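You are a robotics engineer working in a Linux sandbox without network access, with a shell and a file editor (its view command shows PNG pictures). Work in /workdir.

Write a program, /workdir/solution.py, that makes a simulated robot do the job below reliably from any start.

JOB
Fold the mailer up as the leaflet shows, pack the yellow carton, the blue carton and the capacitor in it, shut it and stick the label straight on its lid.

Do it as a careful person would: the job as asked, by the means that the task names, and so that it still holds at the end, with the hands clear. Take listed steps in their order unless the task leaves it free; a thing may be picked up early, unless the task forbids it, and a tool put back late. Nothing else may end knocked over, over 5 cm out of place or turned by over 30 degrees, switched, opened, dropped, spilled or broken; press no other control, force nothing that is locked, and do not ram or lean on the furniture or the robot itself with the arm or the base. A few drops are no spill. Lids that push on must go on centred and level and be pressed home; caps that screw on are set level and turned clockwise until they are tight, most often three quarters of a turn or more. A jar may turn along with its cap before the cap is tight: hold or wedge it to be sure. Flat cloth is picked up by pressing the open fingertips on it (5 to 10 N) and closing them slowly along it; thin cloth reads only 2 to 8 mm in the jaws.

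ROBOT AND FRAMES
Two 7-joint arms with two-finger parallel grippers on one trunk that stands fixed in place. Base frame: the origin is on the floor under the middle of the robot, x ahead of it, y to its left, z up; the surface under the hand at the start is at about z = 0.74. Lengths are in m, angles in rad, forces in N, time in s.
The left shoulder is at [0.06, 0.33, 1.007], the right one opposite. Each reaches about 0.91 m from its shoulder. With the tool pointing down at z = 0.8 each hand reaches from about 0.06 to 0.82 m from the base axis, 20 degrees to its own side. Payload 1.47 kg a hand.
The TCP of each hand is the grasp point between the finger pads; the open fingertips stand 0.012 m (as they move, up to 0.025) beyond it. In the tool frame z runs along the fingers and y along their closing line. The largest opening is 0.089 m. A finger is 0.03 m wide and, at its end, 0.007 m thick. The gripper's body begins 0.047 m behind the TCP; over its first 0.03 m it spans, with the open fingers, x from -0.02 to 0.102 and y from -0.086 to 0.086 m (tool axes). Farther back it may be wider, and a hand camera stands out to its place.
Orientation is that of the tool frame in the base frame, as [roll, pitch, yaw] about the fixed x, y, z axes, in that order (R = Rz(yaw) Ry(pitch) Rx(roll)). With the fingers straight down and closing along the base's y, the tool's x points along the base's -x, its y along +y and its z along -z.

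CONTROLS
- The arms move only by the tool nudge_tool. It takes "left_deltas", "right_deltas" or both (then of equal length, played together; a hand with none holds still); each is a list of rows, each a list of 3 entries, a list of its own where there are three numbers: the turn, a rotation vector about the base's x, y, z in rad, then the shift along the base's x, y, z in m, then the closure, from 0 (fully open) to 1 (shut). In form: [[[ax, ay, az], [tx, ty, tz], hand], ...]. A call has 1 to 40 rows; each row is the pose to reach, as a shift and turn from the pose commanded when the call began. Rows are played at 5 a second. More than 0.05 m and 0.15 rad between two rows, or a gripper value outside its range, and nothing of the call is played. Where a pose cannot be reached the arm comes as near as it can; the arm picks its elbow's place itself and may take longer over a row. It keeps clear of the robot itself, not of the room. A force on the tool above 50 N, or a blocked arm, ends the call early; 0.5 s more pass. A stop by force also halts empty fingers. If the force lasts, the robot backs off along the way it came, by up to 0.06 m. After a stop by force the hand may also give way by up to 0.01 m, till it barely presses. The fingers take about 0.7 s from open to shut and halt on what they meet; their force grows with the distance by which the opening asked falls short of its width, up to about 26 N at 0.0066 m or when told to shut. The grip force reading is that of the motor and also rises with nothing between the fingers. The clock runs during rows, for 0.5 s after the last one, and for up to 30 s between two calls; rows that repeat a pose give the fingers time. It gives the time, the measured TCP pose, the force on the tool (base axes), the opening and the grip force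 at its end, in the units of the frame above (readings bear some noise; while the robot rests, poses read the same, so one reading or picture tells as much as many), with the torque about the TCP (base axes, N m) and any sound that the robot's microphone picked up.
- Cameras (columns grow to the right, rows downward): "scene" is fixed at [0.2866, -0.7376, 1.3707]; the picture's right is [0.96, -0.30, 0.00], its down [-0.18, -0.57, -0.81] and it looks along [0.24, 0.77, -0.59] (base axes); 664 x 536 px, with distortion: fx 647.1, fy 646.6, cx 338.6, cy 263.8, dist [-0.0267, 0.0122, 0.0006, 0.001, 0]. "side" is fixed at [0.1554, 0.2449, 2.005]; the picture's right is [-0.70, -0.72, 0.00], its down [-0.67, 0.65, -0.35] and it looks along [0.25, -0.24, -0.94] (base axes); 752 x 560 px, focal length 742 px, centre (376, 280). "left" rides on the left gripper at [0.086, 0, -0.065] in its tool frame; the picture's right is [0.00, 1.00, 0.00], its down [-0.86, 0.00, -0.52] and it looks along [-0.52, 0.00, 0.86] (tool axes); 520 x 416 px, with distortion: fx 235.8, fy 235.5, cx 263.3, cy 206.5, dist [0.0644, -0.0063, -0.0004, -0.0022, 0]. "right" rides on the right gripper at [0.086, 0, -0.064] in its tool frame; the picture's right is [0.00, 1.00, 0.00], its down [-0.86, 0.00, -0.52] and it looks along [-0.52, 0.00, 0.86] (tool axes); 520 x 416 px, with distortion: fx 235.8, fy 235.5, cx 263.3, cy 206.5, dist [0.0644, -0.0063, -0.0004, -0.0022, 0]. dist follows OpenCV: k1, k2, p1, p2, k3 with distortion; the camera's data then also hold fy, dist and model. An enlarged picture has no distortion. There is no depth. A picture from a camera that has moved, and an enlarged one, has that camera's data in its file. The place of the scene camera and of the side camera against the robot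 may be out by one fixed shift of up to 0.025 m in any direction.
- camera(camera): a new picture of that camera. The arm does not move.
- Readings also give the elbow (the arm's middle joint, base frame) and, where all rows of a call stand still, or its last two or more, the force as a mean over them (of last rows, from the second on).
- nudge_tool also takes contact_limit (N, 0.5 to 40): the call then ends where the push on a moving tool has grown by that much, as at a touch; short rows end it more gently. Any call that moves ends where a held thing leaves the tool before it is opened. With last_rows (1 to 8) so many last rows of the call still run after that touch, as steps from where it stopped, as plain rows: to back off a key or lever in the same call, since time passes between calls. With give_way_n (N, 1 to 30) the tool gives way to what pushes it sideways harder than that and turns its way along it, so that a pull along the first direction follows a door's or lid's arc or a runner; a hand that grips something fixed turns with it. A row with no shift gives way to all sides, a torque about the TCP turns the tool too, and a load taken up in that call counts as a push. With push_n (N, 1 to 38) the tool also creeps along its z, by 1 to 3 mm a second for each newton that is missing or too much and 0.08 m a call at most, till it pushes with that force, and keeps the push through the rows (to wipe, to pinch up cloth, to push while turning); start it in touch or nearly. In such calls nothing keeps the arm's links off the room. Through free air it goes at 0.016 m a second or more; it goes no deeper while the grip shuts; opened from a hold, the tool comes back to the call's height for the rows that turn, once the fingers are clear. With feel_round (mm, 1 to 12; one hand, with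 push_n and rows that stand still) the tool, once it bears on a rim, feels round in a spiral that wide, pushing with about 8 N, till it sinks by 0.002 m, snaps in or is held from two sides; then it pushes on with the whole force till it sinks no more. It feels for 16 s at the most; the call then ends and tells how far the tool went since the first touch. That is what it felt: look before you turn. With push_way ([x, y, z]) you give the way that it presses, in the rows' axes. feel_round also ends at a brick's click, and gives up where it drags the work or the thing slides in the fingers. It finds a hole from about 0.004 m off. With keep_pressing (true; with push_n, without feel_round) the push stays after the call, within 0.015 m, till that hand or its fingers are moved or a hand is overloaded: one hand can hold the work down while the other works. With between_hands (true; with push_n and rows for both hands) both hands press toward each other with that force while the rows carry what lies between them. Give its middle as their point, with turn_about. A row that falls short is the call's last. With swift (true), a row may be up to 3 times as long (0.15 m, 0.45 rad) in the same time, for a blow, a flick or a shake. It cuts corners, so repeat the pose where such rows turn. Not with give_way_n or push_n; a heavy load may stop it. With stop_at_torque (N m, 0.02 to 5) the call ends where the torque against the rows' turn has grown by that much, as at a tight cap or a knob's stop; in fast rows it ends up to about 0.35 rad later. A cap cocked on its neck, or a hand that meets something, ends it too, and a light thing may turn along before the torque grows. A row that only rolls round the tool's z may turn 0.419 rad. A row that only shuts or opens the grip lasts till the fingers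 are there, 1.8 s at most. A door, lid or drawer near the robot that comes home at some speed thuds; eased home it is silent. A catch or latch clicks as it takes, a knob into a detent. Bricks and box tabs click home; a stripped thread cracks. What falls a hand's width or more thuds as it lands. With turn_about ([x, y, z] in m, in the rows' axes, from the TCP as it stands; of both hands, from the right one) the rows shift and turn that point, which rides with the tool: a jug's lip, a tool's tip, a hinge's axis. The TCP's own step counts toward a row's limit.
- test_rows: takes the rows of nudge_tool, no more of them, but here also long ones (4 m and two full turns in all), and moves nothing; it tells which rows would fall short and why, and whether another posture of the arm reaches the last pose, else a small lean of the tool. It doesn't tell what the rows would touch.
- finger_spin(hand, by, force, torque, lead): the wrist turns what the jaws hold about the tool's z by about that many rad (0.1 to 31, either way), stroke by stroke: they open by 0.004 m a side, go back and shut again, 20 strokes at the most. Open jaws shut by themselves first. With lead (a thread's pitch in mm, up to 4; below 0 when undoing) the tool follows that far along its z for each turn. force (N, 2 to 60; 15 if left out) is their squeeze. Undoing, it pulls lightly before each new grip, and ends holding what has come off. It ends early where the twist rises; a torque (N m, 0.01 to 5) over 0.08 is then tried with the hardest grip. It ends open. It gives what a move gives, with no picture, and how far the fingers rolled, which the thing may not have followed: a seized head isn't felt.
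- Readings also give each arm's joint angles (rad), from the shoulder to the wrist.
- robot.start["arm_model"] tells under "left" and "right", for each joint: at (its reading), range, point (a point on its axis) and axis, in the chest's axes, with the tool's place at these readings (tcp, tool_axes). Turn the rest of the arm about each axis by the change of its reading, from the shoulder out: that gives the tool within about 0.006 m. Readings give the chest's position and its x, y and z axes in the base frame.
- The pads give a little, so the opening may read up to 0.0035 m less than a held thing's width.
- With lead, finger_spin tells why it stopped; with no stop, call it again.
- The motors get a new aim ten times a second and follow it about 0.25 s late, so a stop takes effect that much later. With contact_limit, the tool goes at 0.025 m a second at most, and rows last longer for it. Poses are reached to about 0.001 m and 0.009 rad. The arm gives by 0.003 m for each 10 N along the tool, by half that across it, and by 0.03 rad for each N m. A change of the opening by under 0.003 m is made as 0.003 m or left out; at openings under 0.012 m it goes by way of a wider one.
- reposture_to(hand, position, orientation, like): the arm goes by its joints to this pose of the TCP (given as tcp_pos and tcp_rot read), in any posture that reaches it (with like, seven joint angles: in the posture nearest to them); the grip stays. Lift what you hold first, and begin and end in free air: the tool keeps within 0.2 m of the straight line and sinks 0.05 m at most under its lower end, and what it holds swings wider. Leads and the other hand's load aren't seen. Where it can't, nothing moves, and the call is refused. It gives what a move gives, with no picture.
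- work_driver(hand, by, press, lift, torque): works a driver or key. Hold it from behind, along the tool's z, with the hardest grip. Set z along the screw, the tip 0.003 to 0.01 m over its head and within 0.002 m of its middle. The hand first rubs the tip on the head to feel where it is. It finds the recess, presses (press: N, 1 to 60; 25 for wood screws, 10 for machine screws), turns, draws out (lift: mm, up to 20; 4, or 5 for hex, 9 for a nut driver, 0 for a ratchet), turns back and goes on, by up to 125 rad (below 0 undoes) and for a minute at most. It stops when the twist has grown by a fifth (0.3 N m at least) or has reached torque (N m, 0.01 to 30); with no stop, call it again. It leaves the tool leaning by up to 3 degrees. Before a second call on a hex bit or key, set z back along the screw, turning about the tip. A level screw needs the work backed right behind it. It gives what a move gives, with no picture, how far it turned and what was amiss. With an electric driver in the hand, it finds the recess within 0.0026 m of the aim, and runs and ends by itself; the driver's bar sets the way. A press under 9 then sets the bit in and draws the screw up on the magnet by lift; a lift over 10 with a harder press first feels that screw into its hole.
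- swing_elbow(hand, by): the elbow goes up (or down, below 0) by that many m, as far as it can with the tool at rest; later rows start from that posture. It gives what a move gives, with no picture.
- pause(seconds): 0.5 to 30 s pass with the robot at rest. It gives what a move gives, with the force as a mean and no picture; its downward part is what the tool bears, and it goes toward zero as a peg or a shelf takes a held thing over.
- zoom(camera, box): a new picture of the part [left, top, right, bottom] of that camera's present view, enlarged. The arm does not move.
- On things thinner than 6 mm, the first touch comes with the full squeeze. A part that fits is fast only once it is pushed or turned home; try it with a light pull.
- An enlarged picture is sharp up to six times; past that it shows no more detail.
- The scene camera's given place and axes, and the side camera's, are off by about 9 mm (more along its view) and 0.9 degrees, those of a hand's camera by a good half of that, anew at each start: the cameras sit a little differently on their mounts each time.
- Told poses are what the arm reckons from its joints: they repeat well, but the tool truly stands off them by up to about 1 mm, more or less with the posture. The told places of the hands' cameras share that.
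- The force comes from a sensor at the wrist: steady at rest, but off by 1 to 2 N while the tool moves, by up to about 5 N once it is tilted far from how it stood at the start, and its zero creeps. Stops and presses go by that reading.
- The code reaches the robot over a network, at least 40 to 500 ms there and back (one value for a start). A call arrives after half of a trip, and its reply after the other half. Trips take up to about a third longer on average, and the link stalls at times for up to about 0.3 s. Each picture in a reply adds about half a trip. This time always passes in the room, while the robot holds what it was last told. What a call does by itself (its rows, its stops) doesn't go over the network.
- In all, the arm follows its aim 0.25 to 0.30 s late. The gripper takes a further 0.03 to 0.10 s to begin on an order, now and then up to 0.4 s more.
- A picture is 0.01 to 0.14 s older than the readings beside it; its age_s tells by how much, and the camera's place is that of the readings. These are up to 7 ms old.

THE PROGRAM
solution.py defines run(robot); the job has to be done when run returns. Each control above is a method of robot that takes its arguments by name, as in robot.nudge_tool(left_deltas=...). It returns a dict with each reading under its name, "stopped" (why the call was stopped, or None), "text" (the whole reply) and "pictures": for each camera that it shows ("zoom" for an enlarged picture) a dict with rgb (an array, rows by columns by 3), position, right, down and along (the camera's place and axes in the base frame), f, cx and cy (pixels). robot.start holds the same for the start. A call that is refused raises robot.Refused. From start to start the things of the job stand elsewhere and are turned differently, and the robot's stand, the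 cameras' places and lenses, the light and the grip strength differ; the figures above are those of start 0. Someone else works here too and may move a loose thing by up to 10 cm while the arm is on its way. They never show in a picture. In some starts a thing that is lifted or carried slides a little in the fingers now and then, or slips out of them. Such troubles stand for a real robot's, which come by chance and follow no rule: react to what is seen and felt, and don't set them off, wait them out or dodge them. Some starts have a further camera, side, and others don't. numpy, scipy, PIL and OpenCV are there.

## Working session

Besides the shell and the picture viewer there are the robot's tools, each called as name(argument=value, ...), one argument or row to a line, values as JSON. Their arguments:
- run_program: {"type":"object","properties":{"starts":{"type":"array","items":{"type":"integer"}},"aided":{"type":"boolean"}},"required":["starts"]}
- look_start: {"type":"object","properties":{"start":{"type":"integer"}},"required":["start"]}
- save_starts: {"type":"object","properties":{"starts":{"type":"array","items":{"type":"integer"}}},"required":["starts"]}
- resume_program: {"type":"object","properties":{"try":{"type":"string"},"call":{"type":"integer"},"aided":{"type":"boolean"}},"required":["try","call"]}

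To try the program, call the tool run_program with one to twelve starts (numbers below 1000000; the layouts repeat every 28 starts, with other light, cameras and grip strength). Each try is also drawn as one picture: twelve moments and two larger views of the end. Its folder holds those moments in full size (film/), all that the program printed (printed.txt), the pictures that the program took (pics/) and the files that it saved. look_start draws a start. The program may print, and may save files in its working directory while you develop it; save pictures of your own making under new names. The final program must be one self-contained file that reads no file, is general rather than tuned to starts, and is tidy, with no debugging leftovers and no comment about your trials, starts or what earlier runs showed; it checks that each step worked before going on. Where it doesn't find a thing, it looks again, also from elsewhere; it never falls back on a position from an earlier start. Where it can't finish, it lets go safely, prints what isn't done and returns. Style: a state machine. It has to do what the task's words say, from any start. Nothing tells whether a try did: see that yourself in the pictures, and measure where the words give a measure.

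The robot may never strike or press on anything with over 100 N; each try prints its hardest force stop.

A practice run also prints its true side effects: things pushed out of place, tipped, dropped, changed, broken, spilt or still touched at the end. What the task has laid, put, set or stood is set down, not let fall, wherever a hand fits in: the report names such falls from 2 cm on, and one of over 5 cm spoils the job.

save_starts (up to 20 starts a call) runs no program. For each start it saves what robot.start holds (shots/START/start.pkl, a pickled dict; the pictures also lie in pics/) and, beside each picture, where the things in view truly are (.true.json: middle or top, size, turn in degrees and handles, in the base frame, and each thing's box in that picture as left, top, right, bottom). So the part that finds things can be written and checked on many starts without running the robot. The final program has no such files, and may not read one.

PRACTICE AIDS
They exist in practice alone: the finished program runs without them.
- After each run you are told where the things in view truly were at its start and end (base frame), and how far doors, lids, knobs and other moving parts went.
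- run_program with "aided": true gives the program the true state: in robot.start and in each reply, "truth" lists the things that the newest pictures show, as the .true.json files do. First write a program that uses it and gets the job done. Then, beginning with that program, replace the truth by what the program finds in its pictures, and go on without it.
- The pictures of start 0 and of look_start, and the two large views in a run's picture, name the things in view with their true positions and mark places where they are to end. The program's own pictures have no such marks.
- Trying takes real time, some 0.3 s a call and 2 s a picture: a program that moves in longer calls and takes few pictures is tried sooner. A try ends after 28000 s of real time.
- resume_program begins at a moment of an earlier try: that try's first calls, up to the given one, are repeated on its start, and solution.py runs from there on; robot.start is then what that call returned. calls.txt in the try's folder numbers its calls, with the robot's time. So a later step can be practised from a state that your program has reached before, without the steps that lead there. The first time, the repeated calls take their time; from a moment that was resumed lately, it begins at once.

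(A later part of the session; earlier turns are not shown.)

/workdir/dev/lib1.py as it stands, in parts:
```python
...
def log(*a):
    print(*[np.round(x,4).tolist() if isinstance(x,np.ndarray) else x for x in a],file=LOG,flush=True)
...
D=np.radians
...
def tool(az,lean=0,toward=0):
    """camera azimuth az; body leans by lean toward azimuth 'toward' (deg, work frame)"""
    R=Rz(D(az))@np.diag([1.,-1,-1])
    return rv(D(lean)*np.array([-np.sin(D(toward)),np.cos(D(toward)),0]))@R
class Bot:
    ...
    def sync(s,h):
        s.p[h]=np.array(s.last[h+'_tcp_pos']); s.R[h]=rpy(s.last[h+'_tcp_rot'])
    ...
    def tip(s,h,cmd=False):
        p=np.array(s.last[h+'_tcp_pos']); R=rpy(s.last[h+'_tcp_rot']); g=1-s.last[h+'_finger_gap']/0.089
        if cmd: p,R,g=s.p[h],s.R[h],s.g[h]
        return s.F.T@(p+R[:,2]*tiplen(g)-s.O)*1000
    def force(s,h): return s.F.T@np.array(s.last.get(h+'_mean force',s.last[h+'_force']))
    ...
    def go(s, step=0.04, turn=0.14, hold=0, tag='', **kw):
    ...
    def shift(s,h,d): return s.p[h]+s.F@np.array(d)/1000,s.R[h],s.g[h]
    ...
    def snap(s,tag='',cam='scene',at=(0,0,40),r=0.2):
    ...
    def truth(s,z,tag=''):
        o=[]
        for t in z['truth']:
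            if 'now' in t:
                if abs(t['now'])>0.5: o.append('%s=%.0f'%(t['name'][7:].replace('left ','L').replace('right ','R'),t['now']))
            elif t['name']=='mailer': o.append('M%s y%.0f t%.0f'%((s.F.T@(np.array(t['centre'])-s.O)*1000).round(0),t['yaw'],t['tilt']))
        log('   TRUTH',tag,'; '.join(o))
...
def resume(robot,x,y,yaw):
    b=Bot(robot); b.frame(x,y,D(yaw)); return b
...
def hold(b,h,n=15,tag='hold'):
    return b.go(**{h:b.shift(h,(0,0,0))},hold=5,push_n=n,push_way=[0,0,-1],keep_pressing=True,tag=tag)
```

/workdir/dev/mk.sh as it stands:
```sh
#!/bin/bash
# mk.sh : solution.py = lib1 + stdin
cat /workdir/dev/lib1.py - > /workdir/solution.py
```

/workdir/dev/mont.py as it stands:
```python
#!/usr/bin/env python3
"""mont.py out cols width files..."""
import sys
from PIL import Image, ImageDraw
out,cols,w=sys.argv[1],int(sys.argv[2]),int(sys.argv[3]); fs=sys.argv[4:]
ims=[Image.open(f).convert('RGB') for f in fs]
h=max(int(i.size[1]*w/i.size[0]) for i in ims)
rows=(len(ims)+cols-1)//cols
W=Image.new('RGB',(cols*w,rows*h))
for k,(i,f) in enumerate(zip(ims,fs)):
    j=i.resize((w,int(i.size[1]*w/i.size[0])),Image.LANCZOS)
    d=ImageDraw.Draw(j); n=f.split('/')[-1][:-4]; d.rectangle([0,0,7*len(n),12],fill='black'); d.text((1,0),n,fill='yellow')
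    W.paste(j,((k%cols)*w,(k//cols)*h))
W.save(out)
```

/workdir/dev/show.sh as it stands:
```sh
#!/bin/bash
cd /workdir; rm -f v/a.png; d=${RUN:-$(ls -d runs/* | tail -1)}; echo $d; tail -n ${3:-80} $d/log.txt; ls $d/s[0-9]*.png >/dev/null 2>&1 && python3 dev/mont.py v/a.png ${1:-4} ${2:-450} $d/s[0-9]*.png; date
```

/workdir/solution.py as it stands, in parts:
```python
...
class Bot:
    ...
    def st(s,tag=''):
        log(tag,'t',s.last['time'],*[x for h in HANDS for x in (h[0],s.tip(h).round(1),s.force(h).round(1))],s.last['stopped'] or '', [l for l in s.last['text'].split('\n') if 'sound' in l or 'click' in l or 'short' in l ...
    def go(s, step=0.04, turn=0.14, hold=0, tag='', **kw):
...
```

```bash
cd /workdir; sed -i "s/s.last\['stopped'\] or '', /(s.last['stopped'] or '')[:70], /" dev/lib1.py; dev/show.sh 4 400
```

```text
runs/010_start24
 t 7.9 l [-29.5, 0.2, 29.6] [0.7, -0.0, -0.4] r [172.5, 28.6, 26.0] [0.1, 0.2, -0.3]  
touch t 9.8 l [-29.9, 0.5, 8.8] [0.1, -0.6, 0.5] r [172.6, 28.5, 26.0] [0.0, 0.1, 0.3] stopped in row 1 (left hand): the force on the tool changed by as much as was asked; the commanded pose now lies on the row's line, as far along as the tool got 
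hold t 11.7 l [-29.5, 2.0, 7.9] [-2.1, -3.6, 13.6] r [172.5, 28.4, 26.1] [0.0, 0.1, 0.2]  
touch table t 13.6 l [-29.5, 1.9, 8.0] [-1.6, -2.9, 13.8] r [173.1, 27.6, 6.6] [-0.3, -0.4, 1.8] stopped in row 1 (right hand): the force on the tool changed by as much as was asked; the commanded pose now lies on the row's line, as far along as the tool got 
 t 14.9 l [-29.4, 2.0, 7.9] [-2.0, -3.6, 14.8] r [172.3, 28.6, 6.8] [0.0, 0.0, 0.2]  
   TRUTH a M[0. 0. 1.] y-90 t0
edge t 16.7 l [-29.5, 2.2, 8.0] [-1.8, -3.2, 15.1] r [164.6, 28.4, 6.8] [0.8, 0.3, 0.0] stopped in row 1 (right hand): the force on the tool changed by as much as was asked; the commanded pose now lies on the row's line, as far along as the tool got 
 t 18.1 l [-29.5, 2.1, 8.0] [-1.8, -3.2, 15.1] r [164.4, 28.3, 6.7] [3.0, -0.3, 0.3]  
 t 19.9 l [-29.5, 2.1, 8.0] [-1.8, -3.2, 15.1] r [164.1, 28.3, 8.9] [3.2, -0.3, -0.0]  
   TRUTH l0 M[0. 0. 1.] y-90 t0; Router wall=1
 t 22.0 l [-29.6, 2.1, 8.0] [-1.8, -3.3, 15.1] r [164.2, 28.6, 12.8] [4.5, 0.6, 0.1]  
   TRUTH l1 M[0. 0. 1.] y-90 t0; Rinner wall=2; Rwall top=2; Router wall=1
 t 24.3 l [-29.6, 2.1, 8.0] [-1.9, -3.2, 15.1] r [162.6, 28.4, 21.3] [4.4, 0.5, 0.3]  
   TRUTH l2 M[0. 0. 1.] y-90 t0; Rinner wall=4; Rwall top=5; Router wall=2
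 t 26.7 l [-29.6, 2.1, 8.0] [-1.9, -3.2, 15.0] r [159.8, 28.7, 31.4] [5.0, -0.2, 0.9]  
   TRUTH l3 M[0. 0. 1.] y-90 t0; Rinner wall=9; Rwall top=9; Router wall=3
 t 29.7 l [-29.6, 2.1, 7.9] [-1.9, -3.2, 15.0] r [153.7, 28.7, 46.1] [4.6, 0.5, 1.2]  
   TRUTH l4 M[0. 0. 1.] y-89 t0; Rinner wall=14; Rwall top=14; Router wall=6
   TRUTH e M[0. 0. 1.] y-89 t0; Rinner wall=14; Rwall top=14; Router wall=6
   TRUTH e M[0. 0. 1.] y-89 t0; Rinner wall=14; Rwall top=14; Router wall=6
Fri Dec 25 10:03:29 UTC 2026
```

View /workdir/v/a.png

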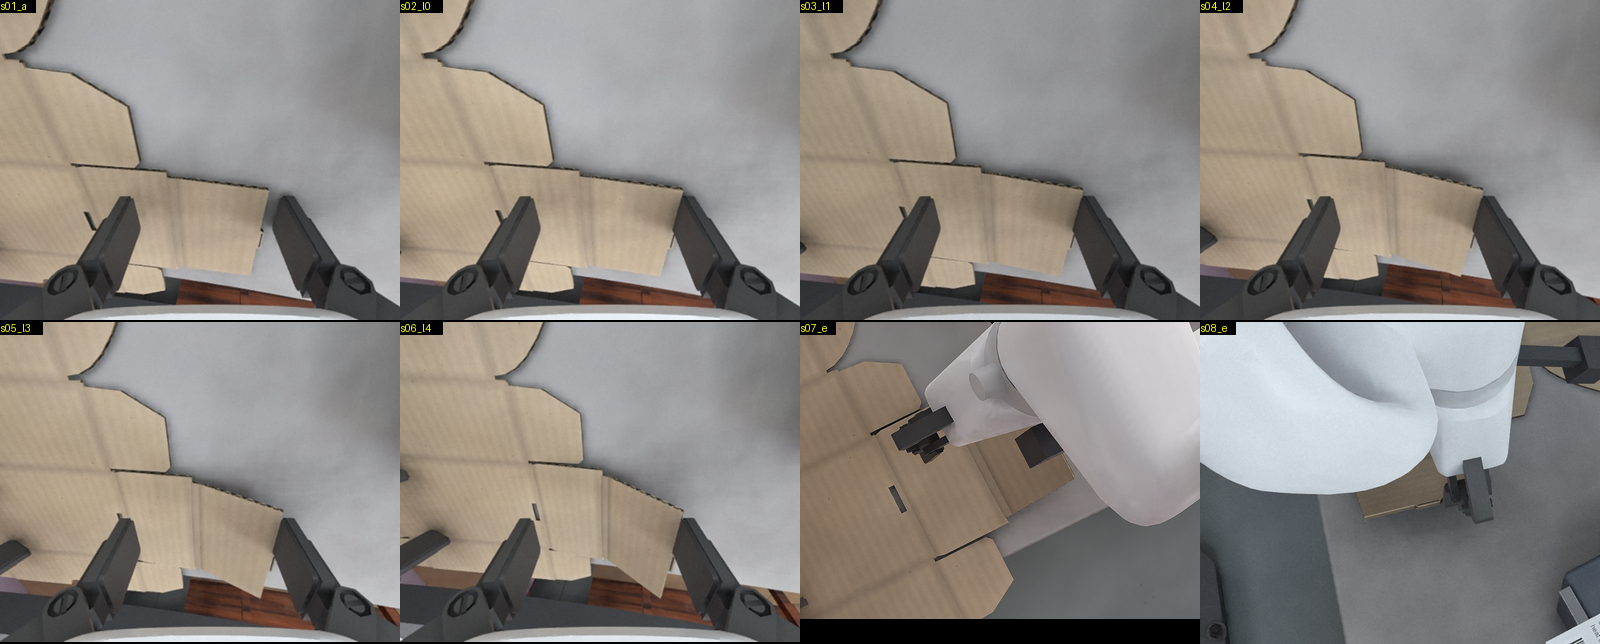

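```bash
cd /workdir
dev/mk.sh <<'EOF'
def run(robot):
    b=resume(robot,0.459,-0.003,-90); P=b.pose
    RL=tool(180,30,180)
    RR=tool(0,8,-90); off=(0,-44.4,0)
    if (RR@off)[1]>0: off=(0,44.4,0)
    b.go(left=P((-50,55,30),RL,0.2),right=P((35,-118,20),RR,0,off),hold=2)
    b.go(left=P((-50,55,-5),RL,0.2),contact_limit=3,tag='touch')
    hold(b,'left',20)
    b.go(right=P((35,-118,0),RR,0,off))
    b.go(right=b.shift('right',(0,20,0)),contact_limit=4,tag='edge')
    v0=b.tip('right')[1]-44; log('v0',v0)
    b.go(right=b.shift('right',(0,2,0)),hold=3)
    def at(a,r=57): return P((35,-51.6-r*np.cos(D(a))-1.5*np.sin(D(a)),r*np.sin(D(a))),RR,0,off)
    def look(tag): b.snap(tag,'right')
    for a in (10,20,30,45):
        b.go(right=at(a),hold=3,step=0.005,tag='a%d'%a); look('a%d'%a)
    def out(tag):
        b.go(right=P((35,-110,25),RR,0,off),hold=3,step=0.01,tag=tag); look(tag)
    out('o45')
    for a in (60,75,90):
        b.go(right=P((35,-51.6-59*np.cos(D(a))-1.5,38),RR,0,off),hold=3,step=0.01,tag='a%d'%a); look('a%d'%a)
    out('o90')
    robot.pause(seconds=15); look('later')
    b.go(right=P((35,-53,38),RR,0,off),step=0.01)
    for a in (105,120,135):
        b.go(right=at(a,45),hold=3,step=0.01,tag='a%d'%a); look('a%d'%a)
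        b.go(right=P((35,-90,38),RR,0,off),hold=3,step=0.01); look('o%d'%a)
    robot.pause(seconds=30); look('later')
    robot.pause(seconds=30); look('later')
    b.snap('e','scene',at=(0,0,20),r=0.15)
EOF
```

```text
(no output)
```

resume_program(
  try="007_start24",
  call=2,
  aided=true,
)

```text
start 24: the program ran to its end; ended at 133 s after 45 calls; force stops 0; side effects: sp box is still touched; sp box back is still touched; picture: runs/011_start24/film.png
truly, at the start (base frame, m): mailer middle [0.459, -0.003, 0.741], turned -90.0 degrees; yellow carton middle [0.593, 0.233, 0.749], turned 115.0 degrees; mailer inside top [0.463, -0.003, 0.743], turned -90.0 degrees; blue carton middle [0.627, 0.369, 0.748], turned -101.0 degrees; capacitor middle [0.706, 0.151, 0.749], turned 141.0 degrees; label middle [0.548, -0.341, 0.816], turned -77.0 degrees; mailer left inner wall middle [0.457, 0.177, 0.741], turned to -0.0 degrees (shut 90.0, open 0.0); mailer left wall top middle [0.458, 0.145, 0.741], turned to -0.0 degrees (shut 90.0, open 0.0); mailer left outer wall middle [0.458, 0.112, 0.741], turned to -0.0 degrees (shut 90.0, open 0.0); mailer right front ear middle [0.38, -0.109, 0.741], turned to -0.0 degrees (shut 90.0, open 0.0); mailer left front ear middle [0.378, 0.101, 0.741], turned to -0.0 degrees (shut 90.0, open 0.0); mailer right outer wall middle [0.459, -0.119, 0.741], turned to -0.0 degrees (shut 90.0, open 0.0); mailer front wall middle [0.378, -0.004, 0.741], turned to -0.0 degrees (shut 90.0, open 0.0); mailer right wall top middle [0.459, -0.152, 0.741], turned to -0.0 degrees (shut 90.0, open 0.0); mailer left back ear middle [0.537, 0.102, 0.741], turned to 0.0 degrees (shut 90.0, open 0.0); mailer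 right inner wall middle [0.46, -0.184, 0.741], turned to -0.0 degrees (shut 90.0, open 0.0)
truly, at the end (base frame, m): mailer middle [0.461, -0.004, 0.741], turned -89.0 degrees; yellow carton middle [0.593, 0.233, 0.749], turned 115.0 degrees; mailer inside top [0.465, -0.004, 0.743], turned -89.0 degrees; blue carton middle [0.627, 0.369, 0.748], turned -101.0 degrees; capacitor middle [0.706, 0.151, 0.749], turned 141.0 degrees; label middle [0.548, -0.341, 0.816], turned -77.0 degrees; mailer left back ear middle [0.539, 0.102, 0.742], turned to 0.1 degrees (shut 90.0, open 0.0); mailer back wall middle [0.542, -0.003, 0.741], turned to 0.0 degrees (shut 90.0, open 0.0); mailer front wall middle [0.38, -0.005, 0.742], turned to 1.1 degrees (shut 90.0, open 0.0); mailer left outer wall middle [0.46, 0.111, 0.742], turned to 0.1 degrees (shut 90.0, open 0.0); mailer right front ear middle [0.383, -0.11, 0.742], turned to 0.0 degrees (shut 90.0, open 0.0); mailer left wall top middle [0.459, 0.144, 0.742], turned to -0.0 degrees (shut 90.0, open 0.0); mailer right outer wall middle [0.462, -0.12, 0.742], turned to -0.0 degrees (shut 90.0, open 0.0); mailer left lid wing middle [0.62, 0.094, 0.742], turned to 0.1 degrees (shut 90.0, open 0.0); mailer lid middle [0.621, -0.002, 0.741], turned to 0.0 degrees (shut 90.0, open 0.0); mailer left inner wall middle [0.459, 0.176, 0.742], turned to -0.0 degrees (shut 90.0, open 0.0)
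truly, parts that move: mailer left inner wall turns from 90 (shut) to 0 (open) degrees: -0 at the start, -0 to -0 on the way, -0 at the end; mailer left wall top turns from 90 (shut) to 0 (open) degrees: -0 at the start, -0 to -0 on the way, -0 at the end; mailer left outer wall turns from 90 (shut) to 0 (open) degrees: -0 at the start, -0 to 0.1 on the way, 0.1 at the end; mailer right front ear turns from 90 (shut) to 0 (open) degrees: -0 at the start, -0 to -0 on the way, 0 at the end; mailer left front ear turns from 90 (shut) to 0 (open) degrees: -0 at the start, -0 to -0 on the way, -0 at the end; mailer right outer wall turns from 90 (shut) to 0 (open) degrees: -0 at the start, -0 to -0 on the way, -0 at the end; mailer front wall turns from 90 (shut) to 0 (open) degrees: -0 at the start, -0 to 1.2 on the way, 1.1 at the end; mailer right wall top turns from 90 (shut) to 0 (open) degrees: -0 at the start, -0 to -0 on the way, -0 at the end
```

```bash
cd /workdir; dev/show.sh 5 300
```

```text
runs/011_start24
 t 7.3 l [-50.2, 55.3, 29.7] [0.8, -0.2, -0.3] r [35.5, -74.3, 26.1] [-0.6, 0.2, -0.4]  
touch t 9.1 l [-50.5, 55.9, 10.9] [-0.1, -0.9, 0.9] r [35.6, -74.3, 26.1] [-0.2, 0.1, 0.1] stopped in row 1 (left hand): the force on the tool changed by as much 
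hold t 11.1 l [-50.0, 57.1, 10.2] [-2.3, -4.4, 16.7] r [35.6, -74.6, 26.3] [-0.2, 0.1, 0.0]  
 t 12.0 l [-50.0, 57.1, 10.2] [-2.1, -5.0, 20.6] r [35.3, -74.7, 6.3] [-0.2, 0.0, 0.2]  
edge t 13.5 l [-49.8, 57.7, 10.2] [-1.6, -3.6, 19.6] r [35.9, -65.4, 5.4] [-0.0, -0.2, 0.4] stopped in row 1 (right hand): the force on the tool changed by as muc 
v0 -109.41535059146076
 t 15.0 l [-49.8, 57.7, 10.1] [-1.5, -3.6, 19.4] r [35.3, -63.5, 6.5] [0.1, -0.6, 0.4]  
a10 t 16.9 l [-49.7, 57.6, 10.1] [-1.6, -3.7, 19.5] r [35.2, -64.3, 16.6] [-0.0, -0.0, 0.1]  
   TRUTH a10 M[1. 1. 1.] y-89 t0; front wall=1
a20 t 19.0 l [-49.7, 57.6, 10.1] [-1.6, -3.7, 19.4] r [34.8, -61.8, 26.6] [-0.0, -0.0, 0.0]  
   TRUTH a20 M[1. 1. 1.] y-89 t0; front wall=1
a30 t 21.1 l [-49.7, 57.6, 10.1] [-1.6, -3.7, 19.5] r [34.5, -57.5, 35.6] [-0.2, -0.0, 0.0]  
   TRUTH a30 M[1. 1. 1.] y-89 t0; front wall=1
a45 t 23.4 l [-49.7, 57.6, 10.1] [-1.6, -3.7, 19.4] r [34.6, -48.9, 47.3] [-0.2, 0.1, 0.1]  
   TRUTH a45 M[1. 1. 1.] y-89 t0; front wall=1
o45 t 25.6 l [-49.7, 57.6, 10.1] [-1.6, -3.7, 19.4] r [34.3, -65.6, 32.2] [-0.1, 0.1, 0.1]  
   TRUTH o45 M[1. 2. 1.] y-89 t0; front wall=1
a60 t 28.1 l [-49.7, 57.6, 10.1] [-1.5, -3.7, 19.4] r [34.9, -38.3, 44.9] [-0.1, 0.2, 0.0]  
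   TRUTH a60 M[1. 2. 1.] y-89 t0; front wall=1
a75 t 30.1 l [-49.7, 57.6, 10.1] [-1.6, -3.7, 19.4] r [35.1, -24.4, 45.3] [-0.3, 0.1, 0.0]  
   TRUTH a75 M[1. 2. 1.] y-89 t0; front wall=1
a90 t 32.2 l [-49.7, 57.6, 10.1] [-1.5, -3.7, 19.4] r [34.5, -9.1, 45.1] [-0.1, 0.1, 0.0]  
   TRUTH a90 M[1. 2. 1.] y-89 t0; front wall=1
o90 t 35.1 l [-49.6, 57.6, 10.1] [-1.5, -3.7, 19.3] r [35.1, -65.7, 31.7] [-0.2, -0.0, 0.0]  
   TRUTH o90 M[1. 2. 1.] y-89 t0; front wall=1
   TRUTH later M[1. 2. 1.] y-89 t0; front wall=1
 t 53.4 l [-49.5, 57.6, 10.1] [-1.2, -3.4, 18.8] r [34.9, -8.5, 44.3] [-0.1, -0.2, 0.1]  
a105 t 55.1 l [-49.5, 57.6, 10.1] [-1.3, -3.7, 19.2] r [34.7, 3.2, 50.8] [-0.2, -0.1, 0.0]  
   TRUTH a105 M[1. 2. 1.] y-89 t0; front wall=1
 t 57.8 l [-49.5, 57.6, 10.1] [-1.4, -3.6, 19.2] r [34.3, -45.7, 45.0] [-0.2, -0.2, 0.1]  
   TRUTH o105 M[1. 2. 1.] y-89 t0; front wall=1
a120 t 60.7 l [-49.5, 57.6, 10.1] [-1.3, -3.7, 19.3] r [34.8, 13.8, 46.0] [-0.2, 0.1, -0.0]  
   TRUTH a120 M[1. 2. 1.] y-89 t0; front wall=1
 t 63.6 l [-49.5, 57.6, 10.1] [-1.3, -3.6, 19.2] r [34.9, -45.9, 44.7] [-0.1, -0.2, 0.0]  
   TRUTH o120 M[1. 2. 1.] y-89 t0; front wall=1
a135 t 66.6 l [-49.4, 57.6, 10.1] [-1.2, -3.6, 19.2] r [35.0, 23.1, 38.7] [-0.1, 0.0, 0.2]  
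   TRUTH a135 M[1. 2. 1.] y-89 t0; front wall=1
 t 69.7 l [-49.4, 57.6, 10.1] [-1.2, -3.6, 19.1] r [35.0, -46.0, 44.8] [-0.2, -0.1, 0.1]  
   TRUTH o135 M[1. 2. 1.] y-89 t0; front wall=1
   TRUTH later M[1. 2. 1.] y-89 t0; front wall=1
   TRUTH later M[1. 2. 1.] y-89 t0; front wall=1
   TRUTH e M[1. 2. 1.] y-89 t0; front wall=1
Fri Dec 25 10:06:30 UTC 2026
```

View /workdir/v/a.png

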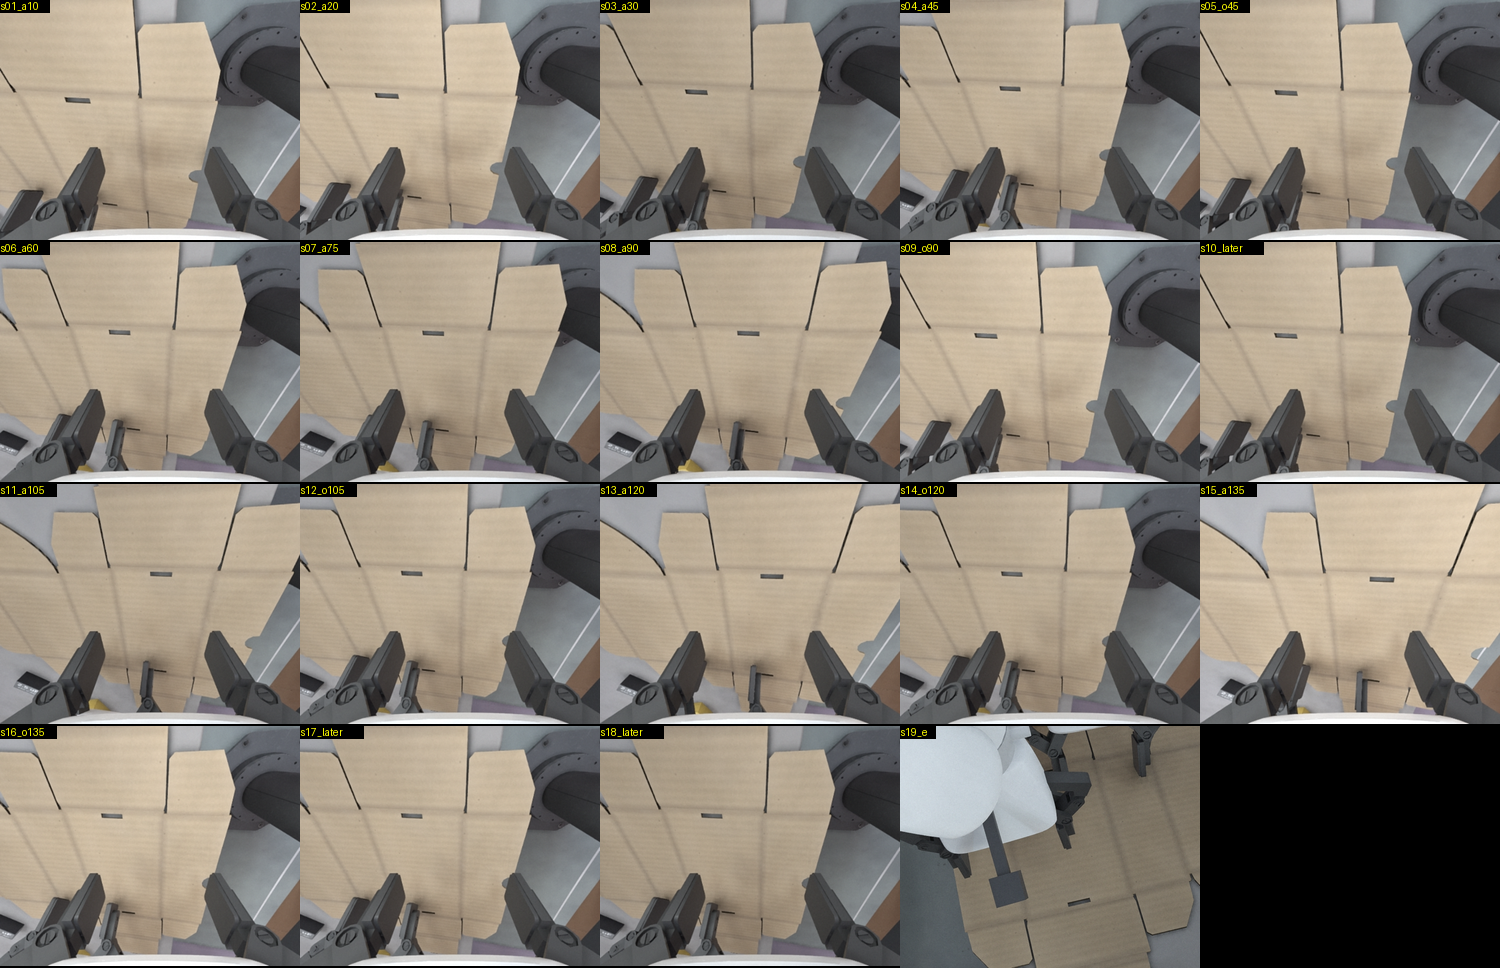

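```bash
cd /workdir; dev/mk.sh <<'EOF'
def run(robot):
    b=resume(robot,0.459,-0.003,-90); P=b.pose
    RR=tool(0,8,-90); off=(0,-44.4,0)
    if (RR@off)[1]>0: off=(0,44.4,0)
    def at(a,r=58): return P((35,-51.6-r*np.cos(D(a))-1.5*np.sin(D(a)),r*np.sin(D(a))),RR,0,off)
    def look(tag): b.snap(tag,'right')
    b.go(right=P((35,-112,0),RR,0,off))
    way=(b.F@[0,1,0]).tolist()
    b.go(right=b.shift('right',(0,0,0)),hold=4,push_n=4,push_way=way,tag='edge'); log(b.last['text'][:300])
    b.go(right=b.shift('right',(0,0,0)),hold=3)
    b.go(right=[b.shift('right',(0,0.3,5)),b.shift('right',(0,1,10)),b.shift('right',(0,3,20))],step=0.0025,push_n=4,push_way=way,tag='up'); b.sync('right')
    look('up')
    if b.force('right')[1]>-1: return
    b.go(right=b.shift('right',(0,0,0)),hold=3)
    for a in (30,45):
        b.go(right=at(a,55),hold=3,step=0.005,tag='a%d'%a); look('a%d'%a)
    def out(tag):
        b.go(right=P((35,-108,15),RR,0,off),hold=3,step=0.01,tag=tag); look(tag)
    for a in (60,75,90):
        b.go(right=P((35,-51.6-59*np.cos(D(a))-1.5,38),RR,0,off),hold=3,step=0.01,tag='a%d'%a); look('a%d'%a)
    out('o90')
    robot.pause(seconds=15); look('later')
    b.go(right=P((35,-53,38),RR,0,off),step=0.01)
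    for a in (105,120,135):
        b.go(right=at(a,45),hold=3,step=0.01,tag='a%d'%a); look('a%d'%a)
        b.go(right=P((35,-100,30),RR,0,off),hold=3,step=0.01); look('o%d'%a)
    robot.pause(seconds=30); look('later')
    b.snap('e','scene',at=(0,0,20),r=0.15)
EOF
```

```text
(no output)
```

resume_program(
  try="011_start24",
  call=6,
  aided=true,
)

```text
start 24: the program ran to its end; ended at 19 s after 5 calls; force stops 0; side effects: sp box is still touched; sp box back is still touched; picture: runs/012_start24/film.png
truly, at the start (base frame, m): mailer middle [0.459, -0.003, 0.741], turned -90.0 degrees; yellow carton middle [0.593, 0.233, 0.749], turned 115.0 degrees; mailer inside top [0.463, -0.003, 0.743], turned -90.0 degrees; blue carton middle [0.627, 0.369, 0.748], turned -101.0 degrees; capacitor middle [0.706, 0.151, 0.749], turned 141.0 degrees; label middle [0.548, -0.341, 0.816], turned -77.0 degrees; mailer left inner wall middle [0.457, 0.177, 0.741], turned to -0.0 degrees (shut 90.0, open 0.0); mailer left wall top middle [0.458, 0.145, 0.741], turned to -0.0 degrees (shut 90.0, open 0.0); mailer left outer wall middle [0.458, 0.112, 0.741], turned to -0.0 degrees (shut 90.0, open 0.0); mailer right front ear middle [0.38, -0.109, 0.741], turned to -0.0 degrees (shut 90.0, open 0.0); mailer left front ear middle [0.378, 0.101, 0.741], turned to -0.0 degrees (shut 90.0, open 0.0); mailer right outer wall middle [0.459, -0.119, 0.741], turned to -0.0 degrees (shut 90.0, open 0.0); mailer front wall middle [0.378, -0.004, 0.741], turned to -0.0 degrees (shut 90.0, open 0.0); mailer right wall top middle [0.459, -0.152, 0.741], turned to -0.0 degrees (shut 90.0, open 0.0); mailer left back ear middle [0.537, 0.102, 0.741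], turned to 0.0 degrees (shut 90.0, open 0.0); mailer right inner wall middle [0.46, -0.184, 0.741], turned to -0.0 degrees (shut 90.0, open 0.0)
truly, at the end (base frame, m): mailer middle [0.46, -0.004, 0.741], turned -89.0 degrees; yellow carton middle [0.593, 0.233, 0.749], turned 115.0 degrees; mailer inside top [0.464, -0.004, 0.743], turned -89.0 degrees; blue carton middle [0.627, 0.369, 0.748], turned -101.0 degrees; capacitor middle [0.706, 0.151, 0.749], turned 141.0 degrees; label middle [0.548, -0.341, 0.816], turned -77.0 degrees; mailer front wall middle [0.38, -0.006, 0.742], turned to 0.3 degrees (shut 90.0, open 0.0); mailer left back ear middle [0.538, 0.102, 0.742], turned to 0.1 degrees (shut 90.0, open 0.0); mailer back wall middle [0.542, -0.003, 0.741], turned to 0.0 degrees (shut 90.0, open 0.0); mailer right front ear middle [0.383, -0.111, 0.742], turned to 0.0 degrees (shut 90.0, open 0.0); mailer left outer wall middle [0.458, 0.111, 0.741], turned to 0.0 degrees (shut 90.0, open 0.0); mailer right outer wall middle [0.463, -0.12, 0.742], turned to 0.0 degrees (shut 90.0, open 0.0); mailer left wall top middle [0.458, 0.144, 0.742], turned to -0.0 degrees (shut 90.0, open 0.0); mailer left lid wing middle [0.619, 0.094, 0.742], turned to 0.0 degrees (shut 90.0, open 0.0); mailer lid middle [0.621, -0.001, 0.741], turned to 0.0 degrees (shut 90.0, open 0.0); mailer right wall top middle [0.463, -0.153, 0.742], turned to -0.0 degrees (shut 90.0, open 0.0)
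truly, parts that move: mailer left inner wall turns from 90 (shut) to 0 (open) degrees: -0 at the start, -0 to -0 on the way, -0 at the end; mailer left wall top turns from 90 (shut) to 0 (open) degrees: -0 at the start, -0 to -0 on the way, -0 at the end; mailer left outer wall turns from 90 (shut) to 0 (open) degrees: -0 at the start, -0 to -0 on the way, 0 at the end; mailer right front ear turns from 90 (shut) to 0 (open) degrees: -0 at the start, -0 to -0 on the way, 0 at the end; mailer left front ear turns from 90 (shut) to 0 (open) degrees: -0 at the start, -0 to -0 on the way, -0 at the end; mailer right outer wall turns from 90 (shut) to 0 (open) degrees: -0 at the start, -0 to 0.1 on the way, 0 at the end; mailer front wall turns from 90 (shut) to 0 (open) degrees: -0 at the start, -0.1 to 0.3 on the way, 0.3 at the end; mailer right wall top turns from 90 (shut) to 0 (open) degrees: -0 at the start, -0 to -0 on the way, -0 at the end
```

```bash
cd /workdir; dev/show.sh 6 260
```

```text
runs/012_start24
 t 12.9 l [-50.1, 56.9, 9.9] [-2.1, -5.1, 20.3] r [35.1, -67.8, 5.7] [-0.4, 0.1, 0.1]  
edge t 14.6 l [-49.9, 57.2, 10.1] [-1.8, -4.4, 19.9] r [35.4, -64.6, 5.1] [0.0, -2.8, 0.9]  
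time: 14.6
left_tcp_pos: [0.5163, 0.0556, 0.7652]
left_tcp_rot: [-3.138, 0.52, 1.569]
left_force: [-4.1, 1.7, 19.8]
left_mean force: [-4.43, 1.78, 19.91]
left_still pressing with: 20
left_torque: [0.18, 0.42, 0.05]
left_finger_gap: 0.0739
left_grip_force: 8.4
left_joint angles: [0.243, 0.478, 0.202,
 t 16.1 l [-49.9, 57.4, 10.1] [-1.7, -4.2, 19.8] r [35.5, -64.6, 5.1] [1.0, -5.0, 2.0]  
up t 18.9 l [-49.8, 57.8, 10.2] [-1.4, -3.9, 20.1] r [35.8, -53.9, 26.3] [-0.2, -0.1, 0.2]  
   TRUTH up M[1. 1. 1.] y-89 t0
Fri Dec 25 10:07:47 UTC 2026
```

View /workdir/v/a.png

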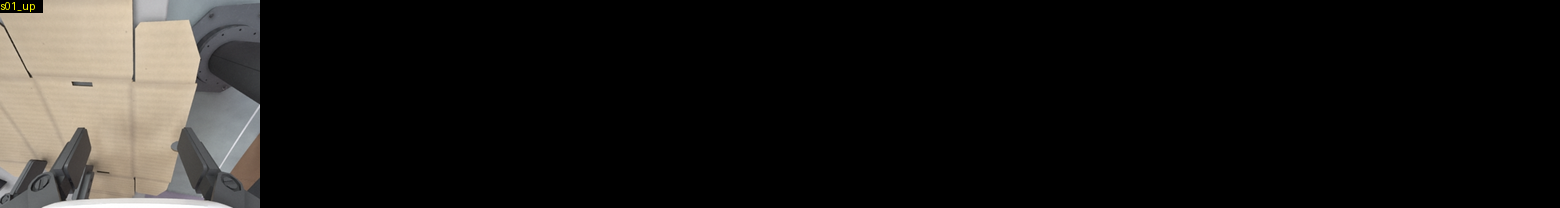

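```bash
cd /workdir; dev/mk.sh <<'EOF'
def run(robot):
    b=resume(robot,0.459,-0.003,-90); P=b.pose
    def look(tag): b.truth(b.last,tag)
    b.snap('a','right')
    for k in range(8):
        b.go(right=b.shift('right',(0,0.3+0.1*k,1.5)),hold=3); look(str(k))
        if k%3==0: b.snap('a','right')
EOF
grep -n "" runs/012_start24/calls.txt | tail -6
```

```text
6:6 12.0 s nudge_tool
7:7 12.9 s nudge_tool
8:8 14.6 s nudge_tool
9:9 16.1 s nudge_tool
10:10 18.9 s nudge_tool
11:11 19.2 s camera
```

resume_program(
  try="012_start24",
  call=9,
  aided=true,
)

```text
start 24: the program ran to its end; ended at 30 s after 12 calls; force stops 0; side effects: sp box is still touched; sp box front is still touched; sp box back is still touched; picture: runs/013_start24/film.png
truly, at the start (base frame, m): mailer middle [0.459, -0.003, 0.741], turned -90.0 degrees; yellow carton middle [0.593, 0.233, 0.749], turned 115.0 degrees; mailer inside top [0.463, -0.003, 0.743], turned -90.0 degrees; blue carton middle [0.627, 0.369, 0.748], turned -101.0 degrees; capacitor middle [0.706, 0.151, 0.749], turned 141.0 degrees; label middle [0.548, -0.341, 0.816], turned -77.0 degrees; mailer left inner wall middle [0.457, 0.177, 0.741], turned to -0.0 degrees (shut 90.0, open 0.0); mailer left wall top middle [0.458, 0.145, 0.741], turned to -0.0 degrees (shut 90.0, open 0.0); mailer left outer wall middle [0.458, 0.112, 0.741], turned to -0.0 degrees (shut 90.0, open 0.0); mailer right front ear middle [0.38, -0.109, 0.741], turned to -0.0 degrees (shut 90.0, open 0.0); mailer left front ear middle [0.378, 0.101, 0.741], turned to -0.0 degrees (shut 90.0, open 0.0); mailer right outer wall middle [0.459, -0.119, 0.741], turned to -0.0 degrees (shut 90.0, open 0.0);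 mailer front wall middle [0.378, -0.004, 0.741], turned to -0.0 degrees (shut 90.0, open 0.0); mailer right wall top middle [0.459, -0.152, 0.741], turned to -0.0 degrees (shut 90.0, open 0.0); mailer left back ear middle [0.537, 0.102, 0.741], turned to 0.0 degrees (shut 90.0, open 0.0); mailer right inner wall middle [0.46, -0.184, 0.741], turned to -0.0 degrees (shut 90.0, open 0.0)
truly, at the end (base frame, m): mailer middle [0.463, -0.005, 0.741], turned -89.0 degrees; yellow carton middle [0.593, 0.233, 0.749], turned 115.0 degrees; mailer inside top [0.467, -0.005, 0.743], turned -89.0 degrees; blue carton middle [0.627, 0.369, 0.748], turned -101.0 degrees; capacitor middle [0.706, 0.151, 0.749], turned 141.0 degrees; label middle [0.548, -0.341, 0.816], turned -77.0 degrees; mailer front wall middle [0.382, -0.007, 0.746], turned to 8.6 degrees (shut 90.0, open 0.0); mailer left back ear middle [0.54, 0.102, 0.741], turned to 0.1 degrees (shut 90.0, open 0.0); mailer back wall middle [0.544, -0.003, 0.741], turned to 0.0 degrees (shut 90.0, open 0.0); mailer right front ear middle [0.386, -0.111, 0.746], turned to 0.0 degrees (shut 90.0, open 0.0); mailer left outer wall middle [0.46, 0.111, 0.741], turned to 0.0 degrees (shut 90.0, open 0.0); mailer right outer wall middle [0.466, -0.12, 0.742], turned to 0.0 degrees (shut 90.0, open 0.0); mailer left wall top middle [0.459, 0.144, 0.742], turned to -0.0 degrees (shut 90.0, open 0.0); mailer left lid wing middle [0.621, 0.095, 0.742], turned to 0.1 degrees (shut 90.0, open 0.0); mailer lid middle [0.623, -0.001, 0.741], turned to 0.0 degrees (shut 90.0, open 0.0); mailer right wall top middle [0.466, -0.153, 0.742], turned to 0.0 degrees (shut 90.0, open 0.0)
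truly, parts that move: mailer left inner wall turns from 90 (shut) to 0 (open) degrees: -0 at the start, -0 to -0 on the way, -0 at the end; mailer left wall top turns from 90 (shut) to 0 (open) degrees: -0 at the start, -0 to -0 on the way, -0 at the end; mailer left outer wall turns from 90 (shut) to 0 (open) degrees: -0 at the start, -0 to -0 on the way, 0 at the end; mailer right front ear turns from 90 (shut) to 0 (open) degrees: -0 at the start, -0 to -0 on the way, 0 at the end; mailer left front ear turns from 90 (shut) to 0 (open) degrees: -0 at the start, -0 to -0 on the way, -0 at the end; mailer right outer wall turns from 90 (shut) to 0 (open) degrees: -0 at the start, -0 to 0.1 on the way, 0 at the end; mailer front wall turns from 90 (shut) to 0 (open) degrees: -0 at the start, -0.1 to 8.6 on the way, 8.6 at the end; mailer right wall top turns from 90 (shut) to 0 (open) degrees: -0 at the start, -0 to -0 on the way, 0 at the end
```

```bash
cd /workdir; dev/show.sh 4 400
```

```text
runs/013_start24
   TRUTH a M[1. 1. 1.] y-89 t0
 t 18.0 l [-49.9, 57.6, 10.1] [-1.6, -3.9, 19.7] r [36.2, -64.2, 6.3] [0.8, -3.7, -0.1]  
   TRUTH 0 M[1. 1. 1.] y-89 t0
   TRUTH a M[1. 1. 1.] y-89 t0
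 t 20.0 l [-49.9, 57.7, 10.1] [-1.6, -3.8, 19.6] r [36.1, -64.3, 7.3] [0.5, -3.2, -0.5]  
   TRUTH 1 M[1. 1. 1.] y-89 t0; front wall=2
 t 21.6 l [-49.8, 58.4, 10.1] [-1.6, -4.0, 19.5] r [36.2, -63.6, 8.8] [1.2, -4.4, -0.7]  
   TRUTH 2 M[1. 1. 1.] y-89 t0; front wall=3
 t 23.1 l [-49.8, 58.7, 10.1] [-1.4, -3.8, 19.3] r [36.5, -62.8, 10.3] [1.3, -3.8, -0.5]  
   TRUTH 3 M[1. 2. 1.] y-89 t0; front wall=4
   TRUTH a M[1. 2. 1.] y-89 t0; front wall=4
 t 24.9 l [-49.7, 58.9, 10.1] [-1.3, -3.6, 19.2] r [36.5, -62.2, 11.9] [1.3, -4.6, -1.2]  
   TRUTH 4 M[1. 2. 1.] y-89 t0; front wall=6
 t 26.4 l [-49.6, 59.2, 10.1] [-1.2, -3.5, 19.1] r [36.9, -61.7, 12.9] [1.2, -4.5, -1.3]  
   TRUTH 5 M[1. 3. 1.] y-89 t0; front wall=7
 t 28.0 l [-49.5, 59.1, 10.2] [-0.9, -3.0, 18.8] r [37.0, -61.3, 14.0] [1.0, -4.3, -1.5]  
   TRUTH 6 M[2. 3. 1.] y-89 t0; front wall=8
   TRUTH a M[2. 3. 1.] y-89 t0; front wall=8
 t 29.8 l [-49.3, 59.3, 10.1] [-0.7, -2.5, 19.0] r [37.2, -60.1, 15.7] [1.0, -4.6, -1.4]  
   TRUTH 7 M[2. 4. 1.] y-89 t0; front wall=9
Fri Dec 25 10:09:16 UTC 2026
```

View /workdir/v/a.png

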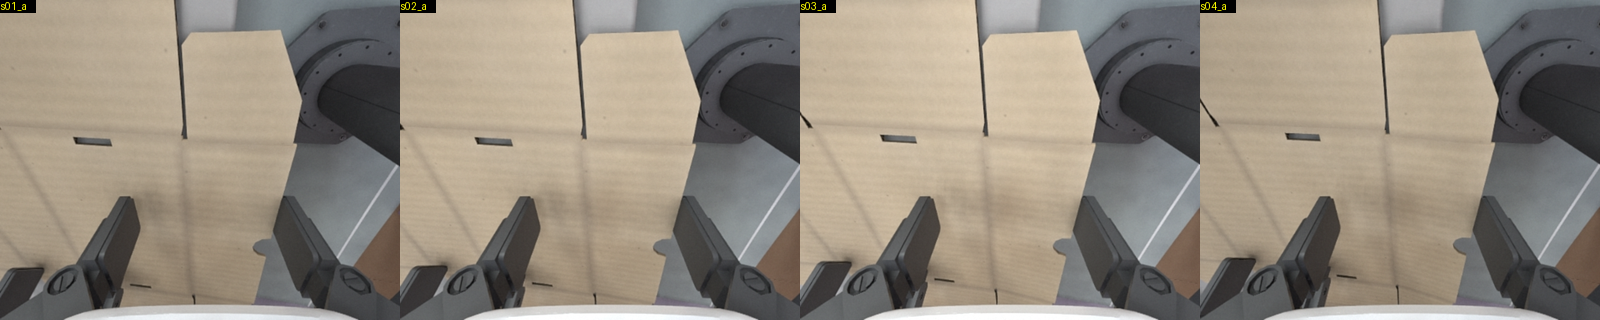

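```bash
cd /workdir; tail -1 runs/013_start24/calls.txt; dev/mk.sh <<'EOF'
def run(robot):
    b=resume(robot,0.463,-0.005,-89); P=b.pose
    RR=tool(0,8,-90); off=(0,-44.4,0)
    if (RR@off)[1]>0: off=(0,44.4,0)
    def at(a,r=58): return P((35,-51.6-r*np.cos(D(a))-1.5*np.sin(D(a)),r*np.sin(D(a))),RR,0,off)
    def look(tag): b.truth(b.last,tag)
    b.snap('a','right')
    b.p['right']+=b.F@[0,0.002,0]
    for a in (20,30,45):
        b.go(right=at(a,56),hold=3,step=0.005,tag='a%d'%a); look('a%d'%a)
    def out(tag):
        b.go(right=P((35,-108,15),RR,0,off),hold=3,step=0.01,tag=tag); look(tag)
    for a in (60,75,90):
        b.go(right=P((35,-51.6-59*np.cos(D(a))-1.5,38),RR,0,off),hold=3,step=0.01,tag='a%d'%a); look('a%d'%a)
    b.snap('a','right')
    out('o90'); b.snap('a','right')
    look('later'); b.last=robot.pause(seconds=15); look('later')
    b.go(right=P((35,-53,38),RR,0,off),step=0.01)
    for a in (105,120,135,150):
        b.go(right=at(a,45),hold=3,step=0.01,tag='a%d'%a); look('a%d'%a)
        b.go(right=[at(90,40),P((35,-100,30),RR,0,off)],hold=3,step=0.01); look('o%d'%a)
        b.go(right=at(90,40),step=0.01)
    b.go(right=[P((35,-100,30),RR,0,off)],hold=3,step=0.01); 
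    for k in range(2): b.last=robot.pause(seconds=30); look('later')
    b.snap('e','right')
    b.snap('e','scene',at=(0,0,20),r=0.15)
EOF
```

```text
21 29.8 s nudge_tool
```

resume_program(
  try="013_start24",
  call=21,
  aided=true,
)

```text
start 24: the program ran to its end; ended at 153 s after 30 calls; force stops 0; side effects: sp box is still touched; sp box back is still touched; picture: runs/014_start24/film.png
truly, at the start (base frame, m): mailer middle [0.459, -0.003, 0.741], turned -90.0 degrees; yellow carton middle [0.593, 0.233, 0.749], turned 115.0 degrees; mailer inside top [0.463, -0.003, 0.743], turned -90.0 degrees; blue carton middle [0.627, 0.369, 0.748], turned -101.0 degrees; capacitor middle [0.706, 0.151, 0.749], turned 141.0 degrees; label middle [0.548, -0.341, 0.816], turned -77.0 degrees; mailer left inner wall middle [0.457, 0.177, 0.741], turned to -0.0 degrees (shut 90.0, open 0.0); mailer left wall top middle [0.458, 0.145, 0.741], turned to -0.0 degrees (shut 90.0, open 0.0); mailer left outer wall middle [0.458, 0.112, 0.741], turned to -0.0 degrees (shut 90.0, open 0.0); mailer right front ear middle [0.38, -0.109, 0.741], turned to -0.0 degrees (shut 90.0, open 0.0); mailer left front ear middle [0.378, 0.101, 0.741], turned to -0.0 degrees (shut 90.0, open 0.0); mailer right outer wall middle [0.459, -0.119, 0.741], turned to -0.0 degrees (shut 90.0, open 0.0); mailer front wall middle [0.378, -0.004, 0.741], turned to -0.0 degrees (shut 90.0, open 0.0); mailer right wall top middle [0.459, -0.152, 0.741], turned to -0.0 degrees (shut 90.0, open 0.0); mailer left back ear middle [0.537, 0.102, 0.741], turned to 0.0 degrees (shut 90.0, open 0.0); mailer right inner wall middle [0.46, -0.184, 0.741], turned to -0.0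 degrees (shut 90.0, open 0.0)
truly, at the end (base frame, m): mailer middle [0.463, -0.005, 0.741], turned -89.0 degrees; yellow carton middle [0.593, 0.233, 0.749], turned 115.0 degrees; mailer inside top [0.467, -0.005, 0.743], turned -89.0 degrees; blue carton middle [0.627, 0.369, 0.748], turned -101.0 degrees; capacitor middle [0.706, 0.151, 0.749], turned 141.0 degrees; label middle [0.548, -0.341, 0.816], turned -77.0 degrees; mailer left back ear middle [0.54, 0.102, 0.742], turned to 0.1 degrees (shut 90.0, open 0.0); mailer front wall middle [0.382, -0.007, 0.742], turned to 0.0 degrees (shut 90.0, open 0.0); mailer back wall middle [0.544, -0.003, 0.741], turned to 0.0 degrees (shut 90.0, open 0.0); mailer left outer wall middle [0.461, 0.111, 0.742], turned to 0.1 degrees (shut 90.0, open 0.0); mailer right front ear middle [0.386, -0.111, 0.742], turned to 0.0 degrees (shut 90.0, open 0.0); mailer left wall top middle [0.46, 0.144, 0.742], turned to -0.0 degrees (shut 90.0, open 0.0); mailer right outer wall middle [0.466, -0.12, 0.742], turned to -0.0 degrees (shut 90.0, open 0.0); mailer left lid wing middle [0.622, 0.095, 0.742], turned to 0.1 degrees (shut 90.0, open 0.0); mailer lid middle [0.624, -0.001, 0.741], turned to 0.0 degrees (shut 90.0, open 0.0); mailer left inner wall middle [0.459, 0.176, 0.742], turned to -0.0 degrees (shut 90.0, open 0.0)
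truly, parts that move: mailer left inner wall turns from 90 (shut) to 0 (open) degrees: -0 at the start, -0 to -0 on the way, -0 at the end; mailer left wall top turns from 90 (shut) to 0 (open) degrees: -0 at the start, -0 to -0 on the way, -0 at the end; mailer left outer wall turns from 90 (shut) to 0 (open) degrees: -0 at the start, -0 to 0.1 on the way, 0.1 at the end; mailer right front ear turns from 90 (shut) to 0 (open) degrees: -0 at the start, -0 to -0 on the way, 0 at the end; mailer left front ear turns from 90 (shut) to 0 (open) degrees: -0 at the start, -0 to -0 on the way, -0 at the end; mailer right outer wall turns from 90 (shut) to 0 (open) degrees: -0 at the start, -0 to 0.1 on the way, -0 at the end; mailer front wall turns from 90 (shut) to 0 (open) degrees: -0 at the start, -0.1 to 8.6 on the way, 0 at the end; mailer right wall top turns from 90 (shut) to 0 (open) degrees: -0 at the start, -0 to -0 on the way, -0 at the end
```

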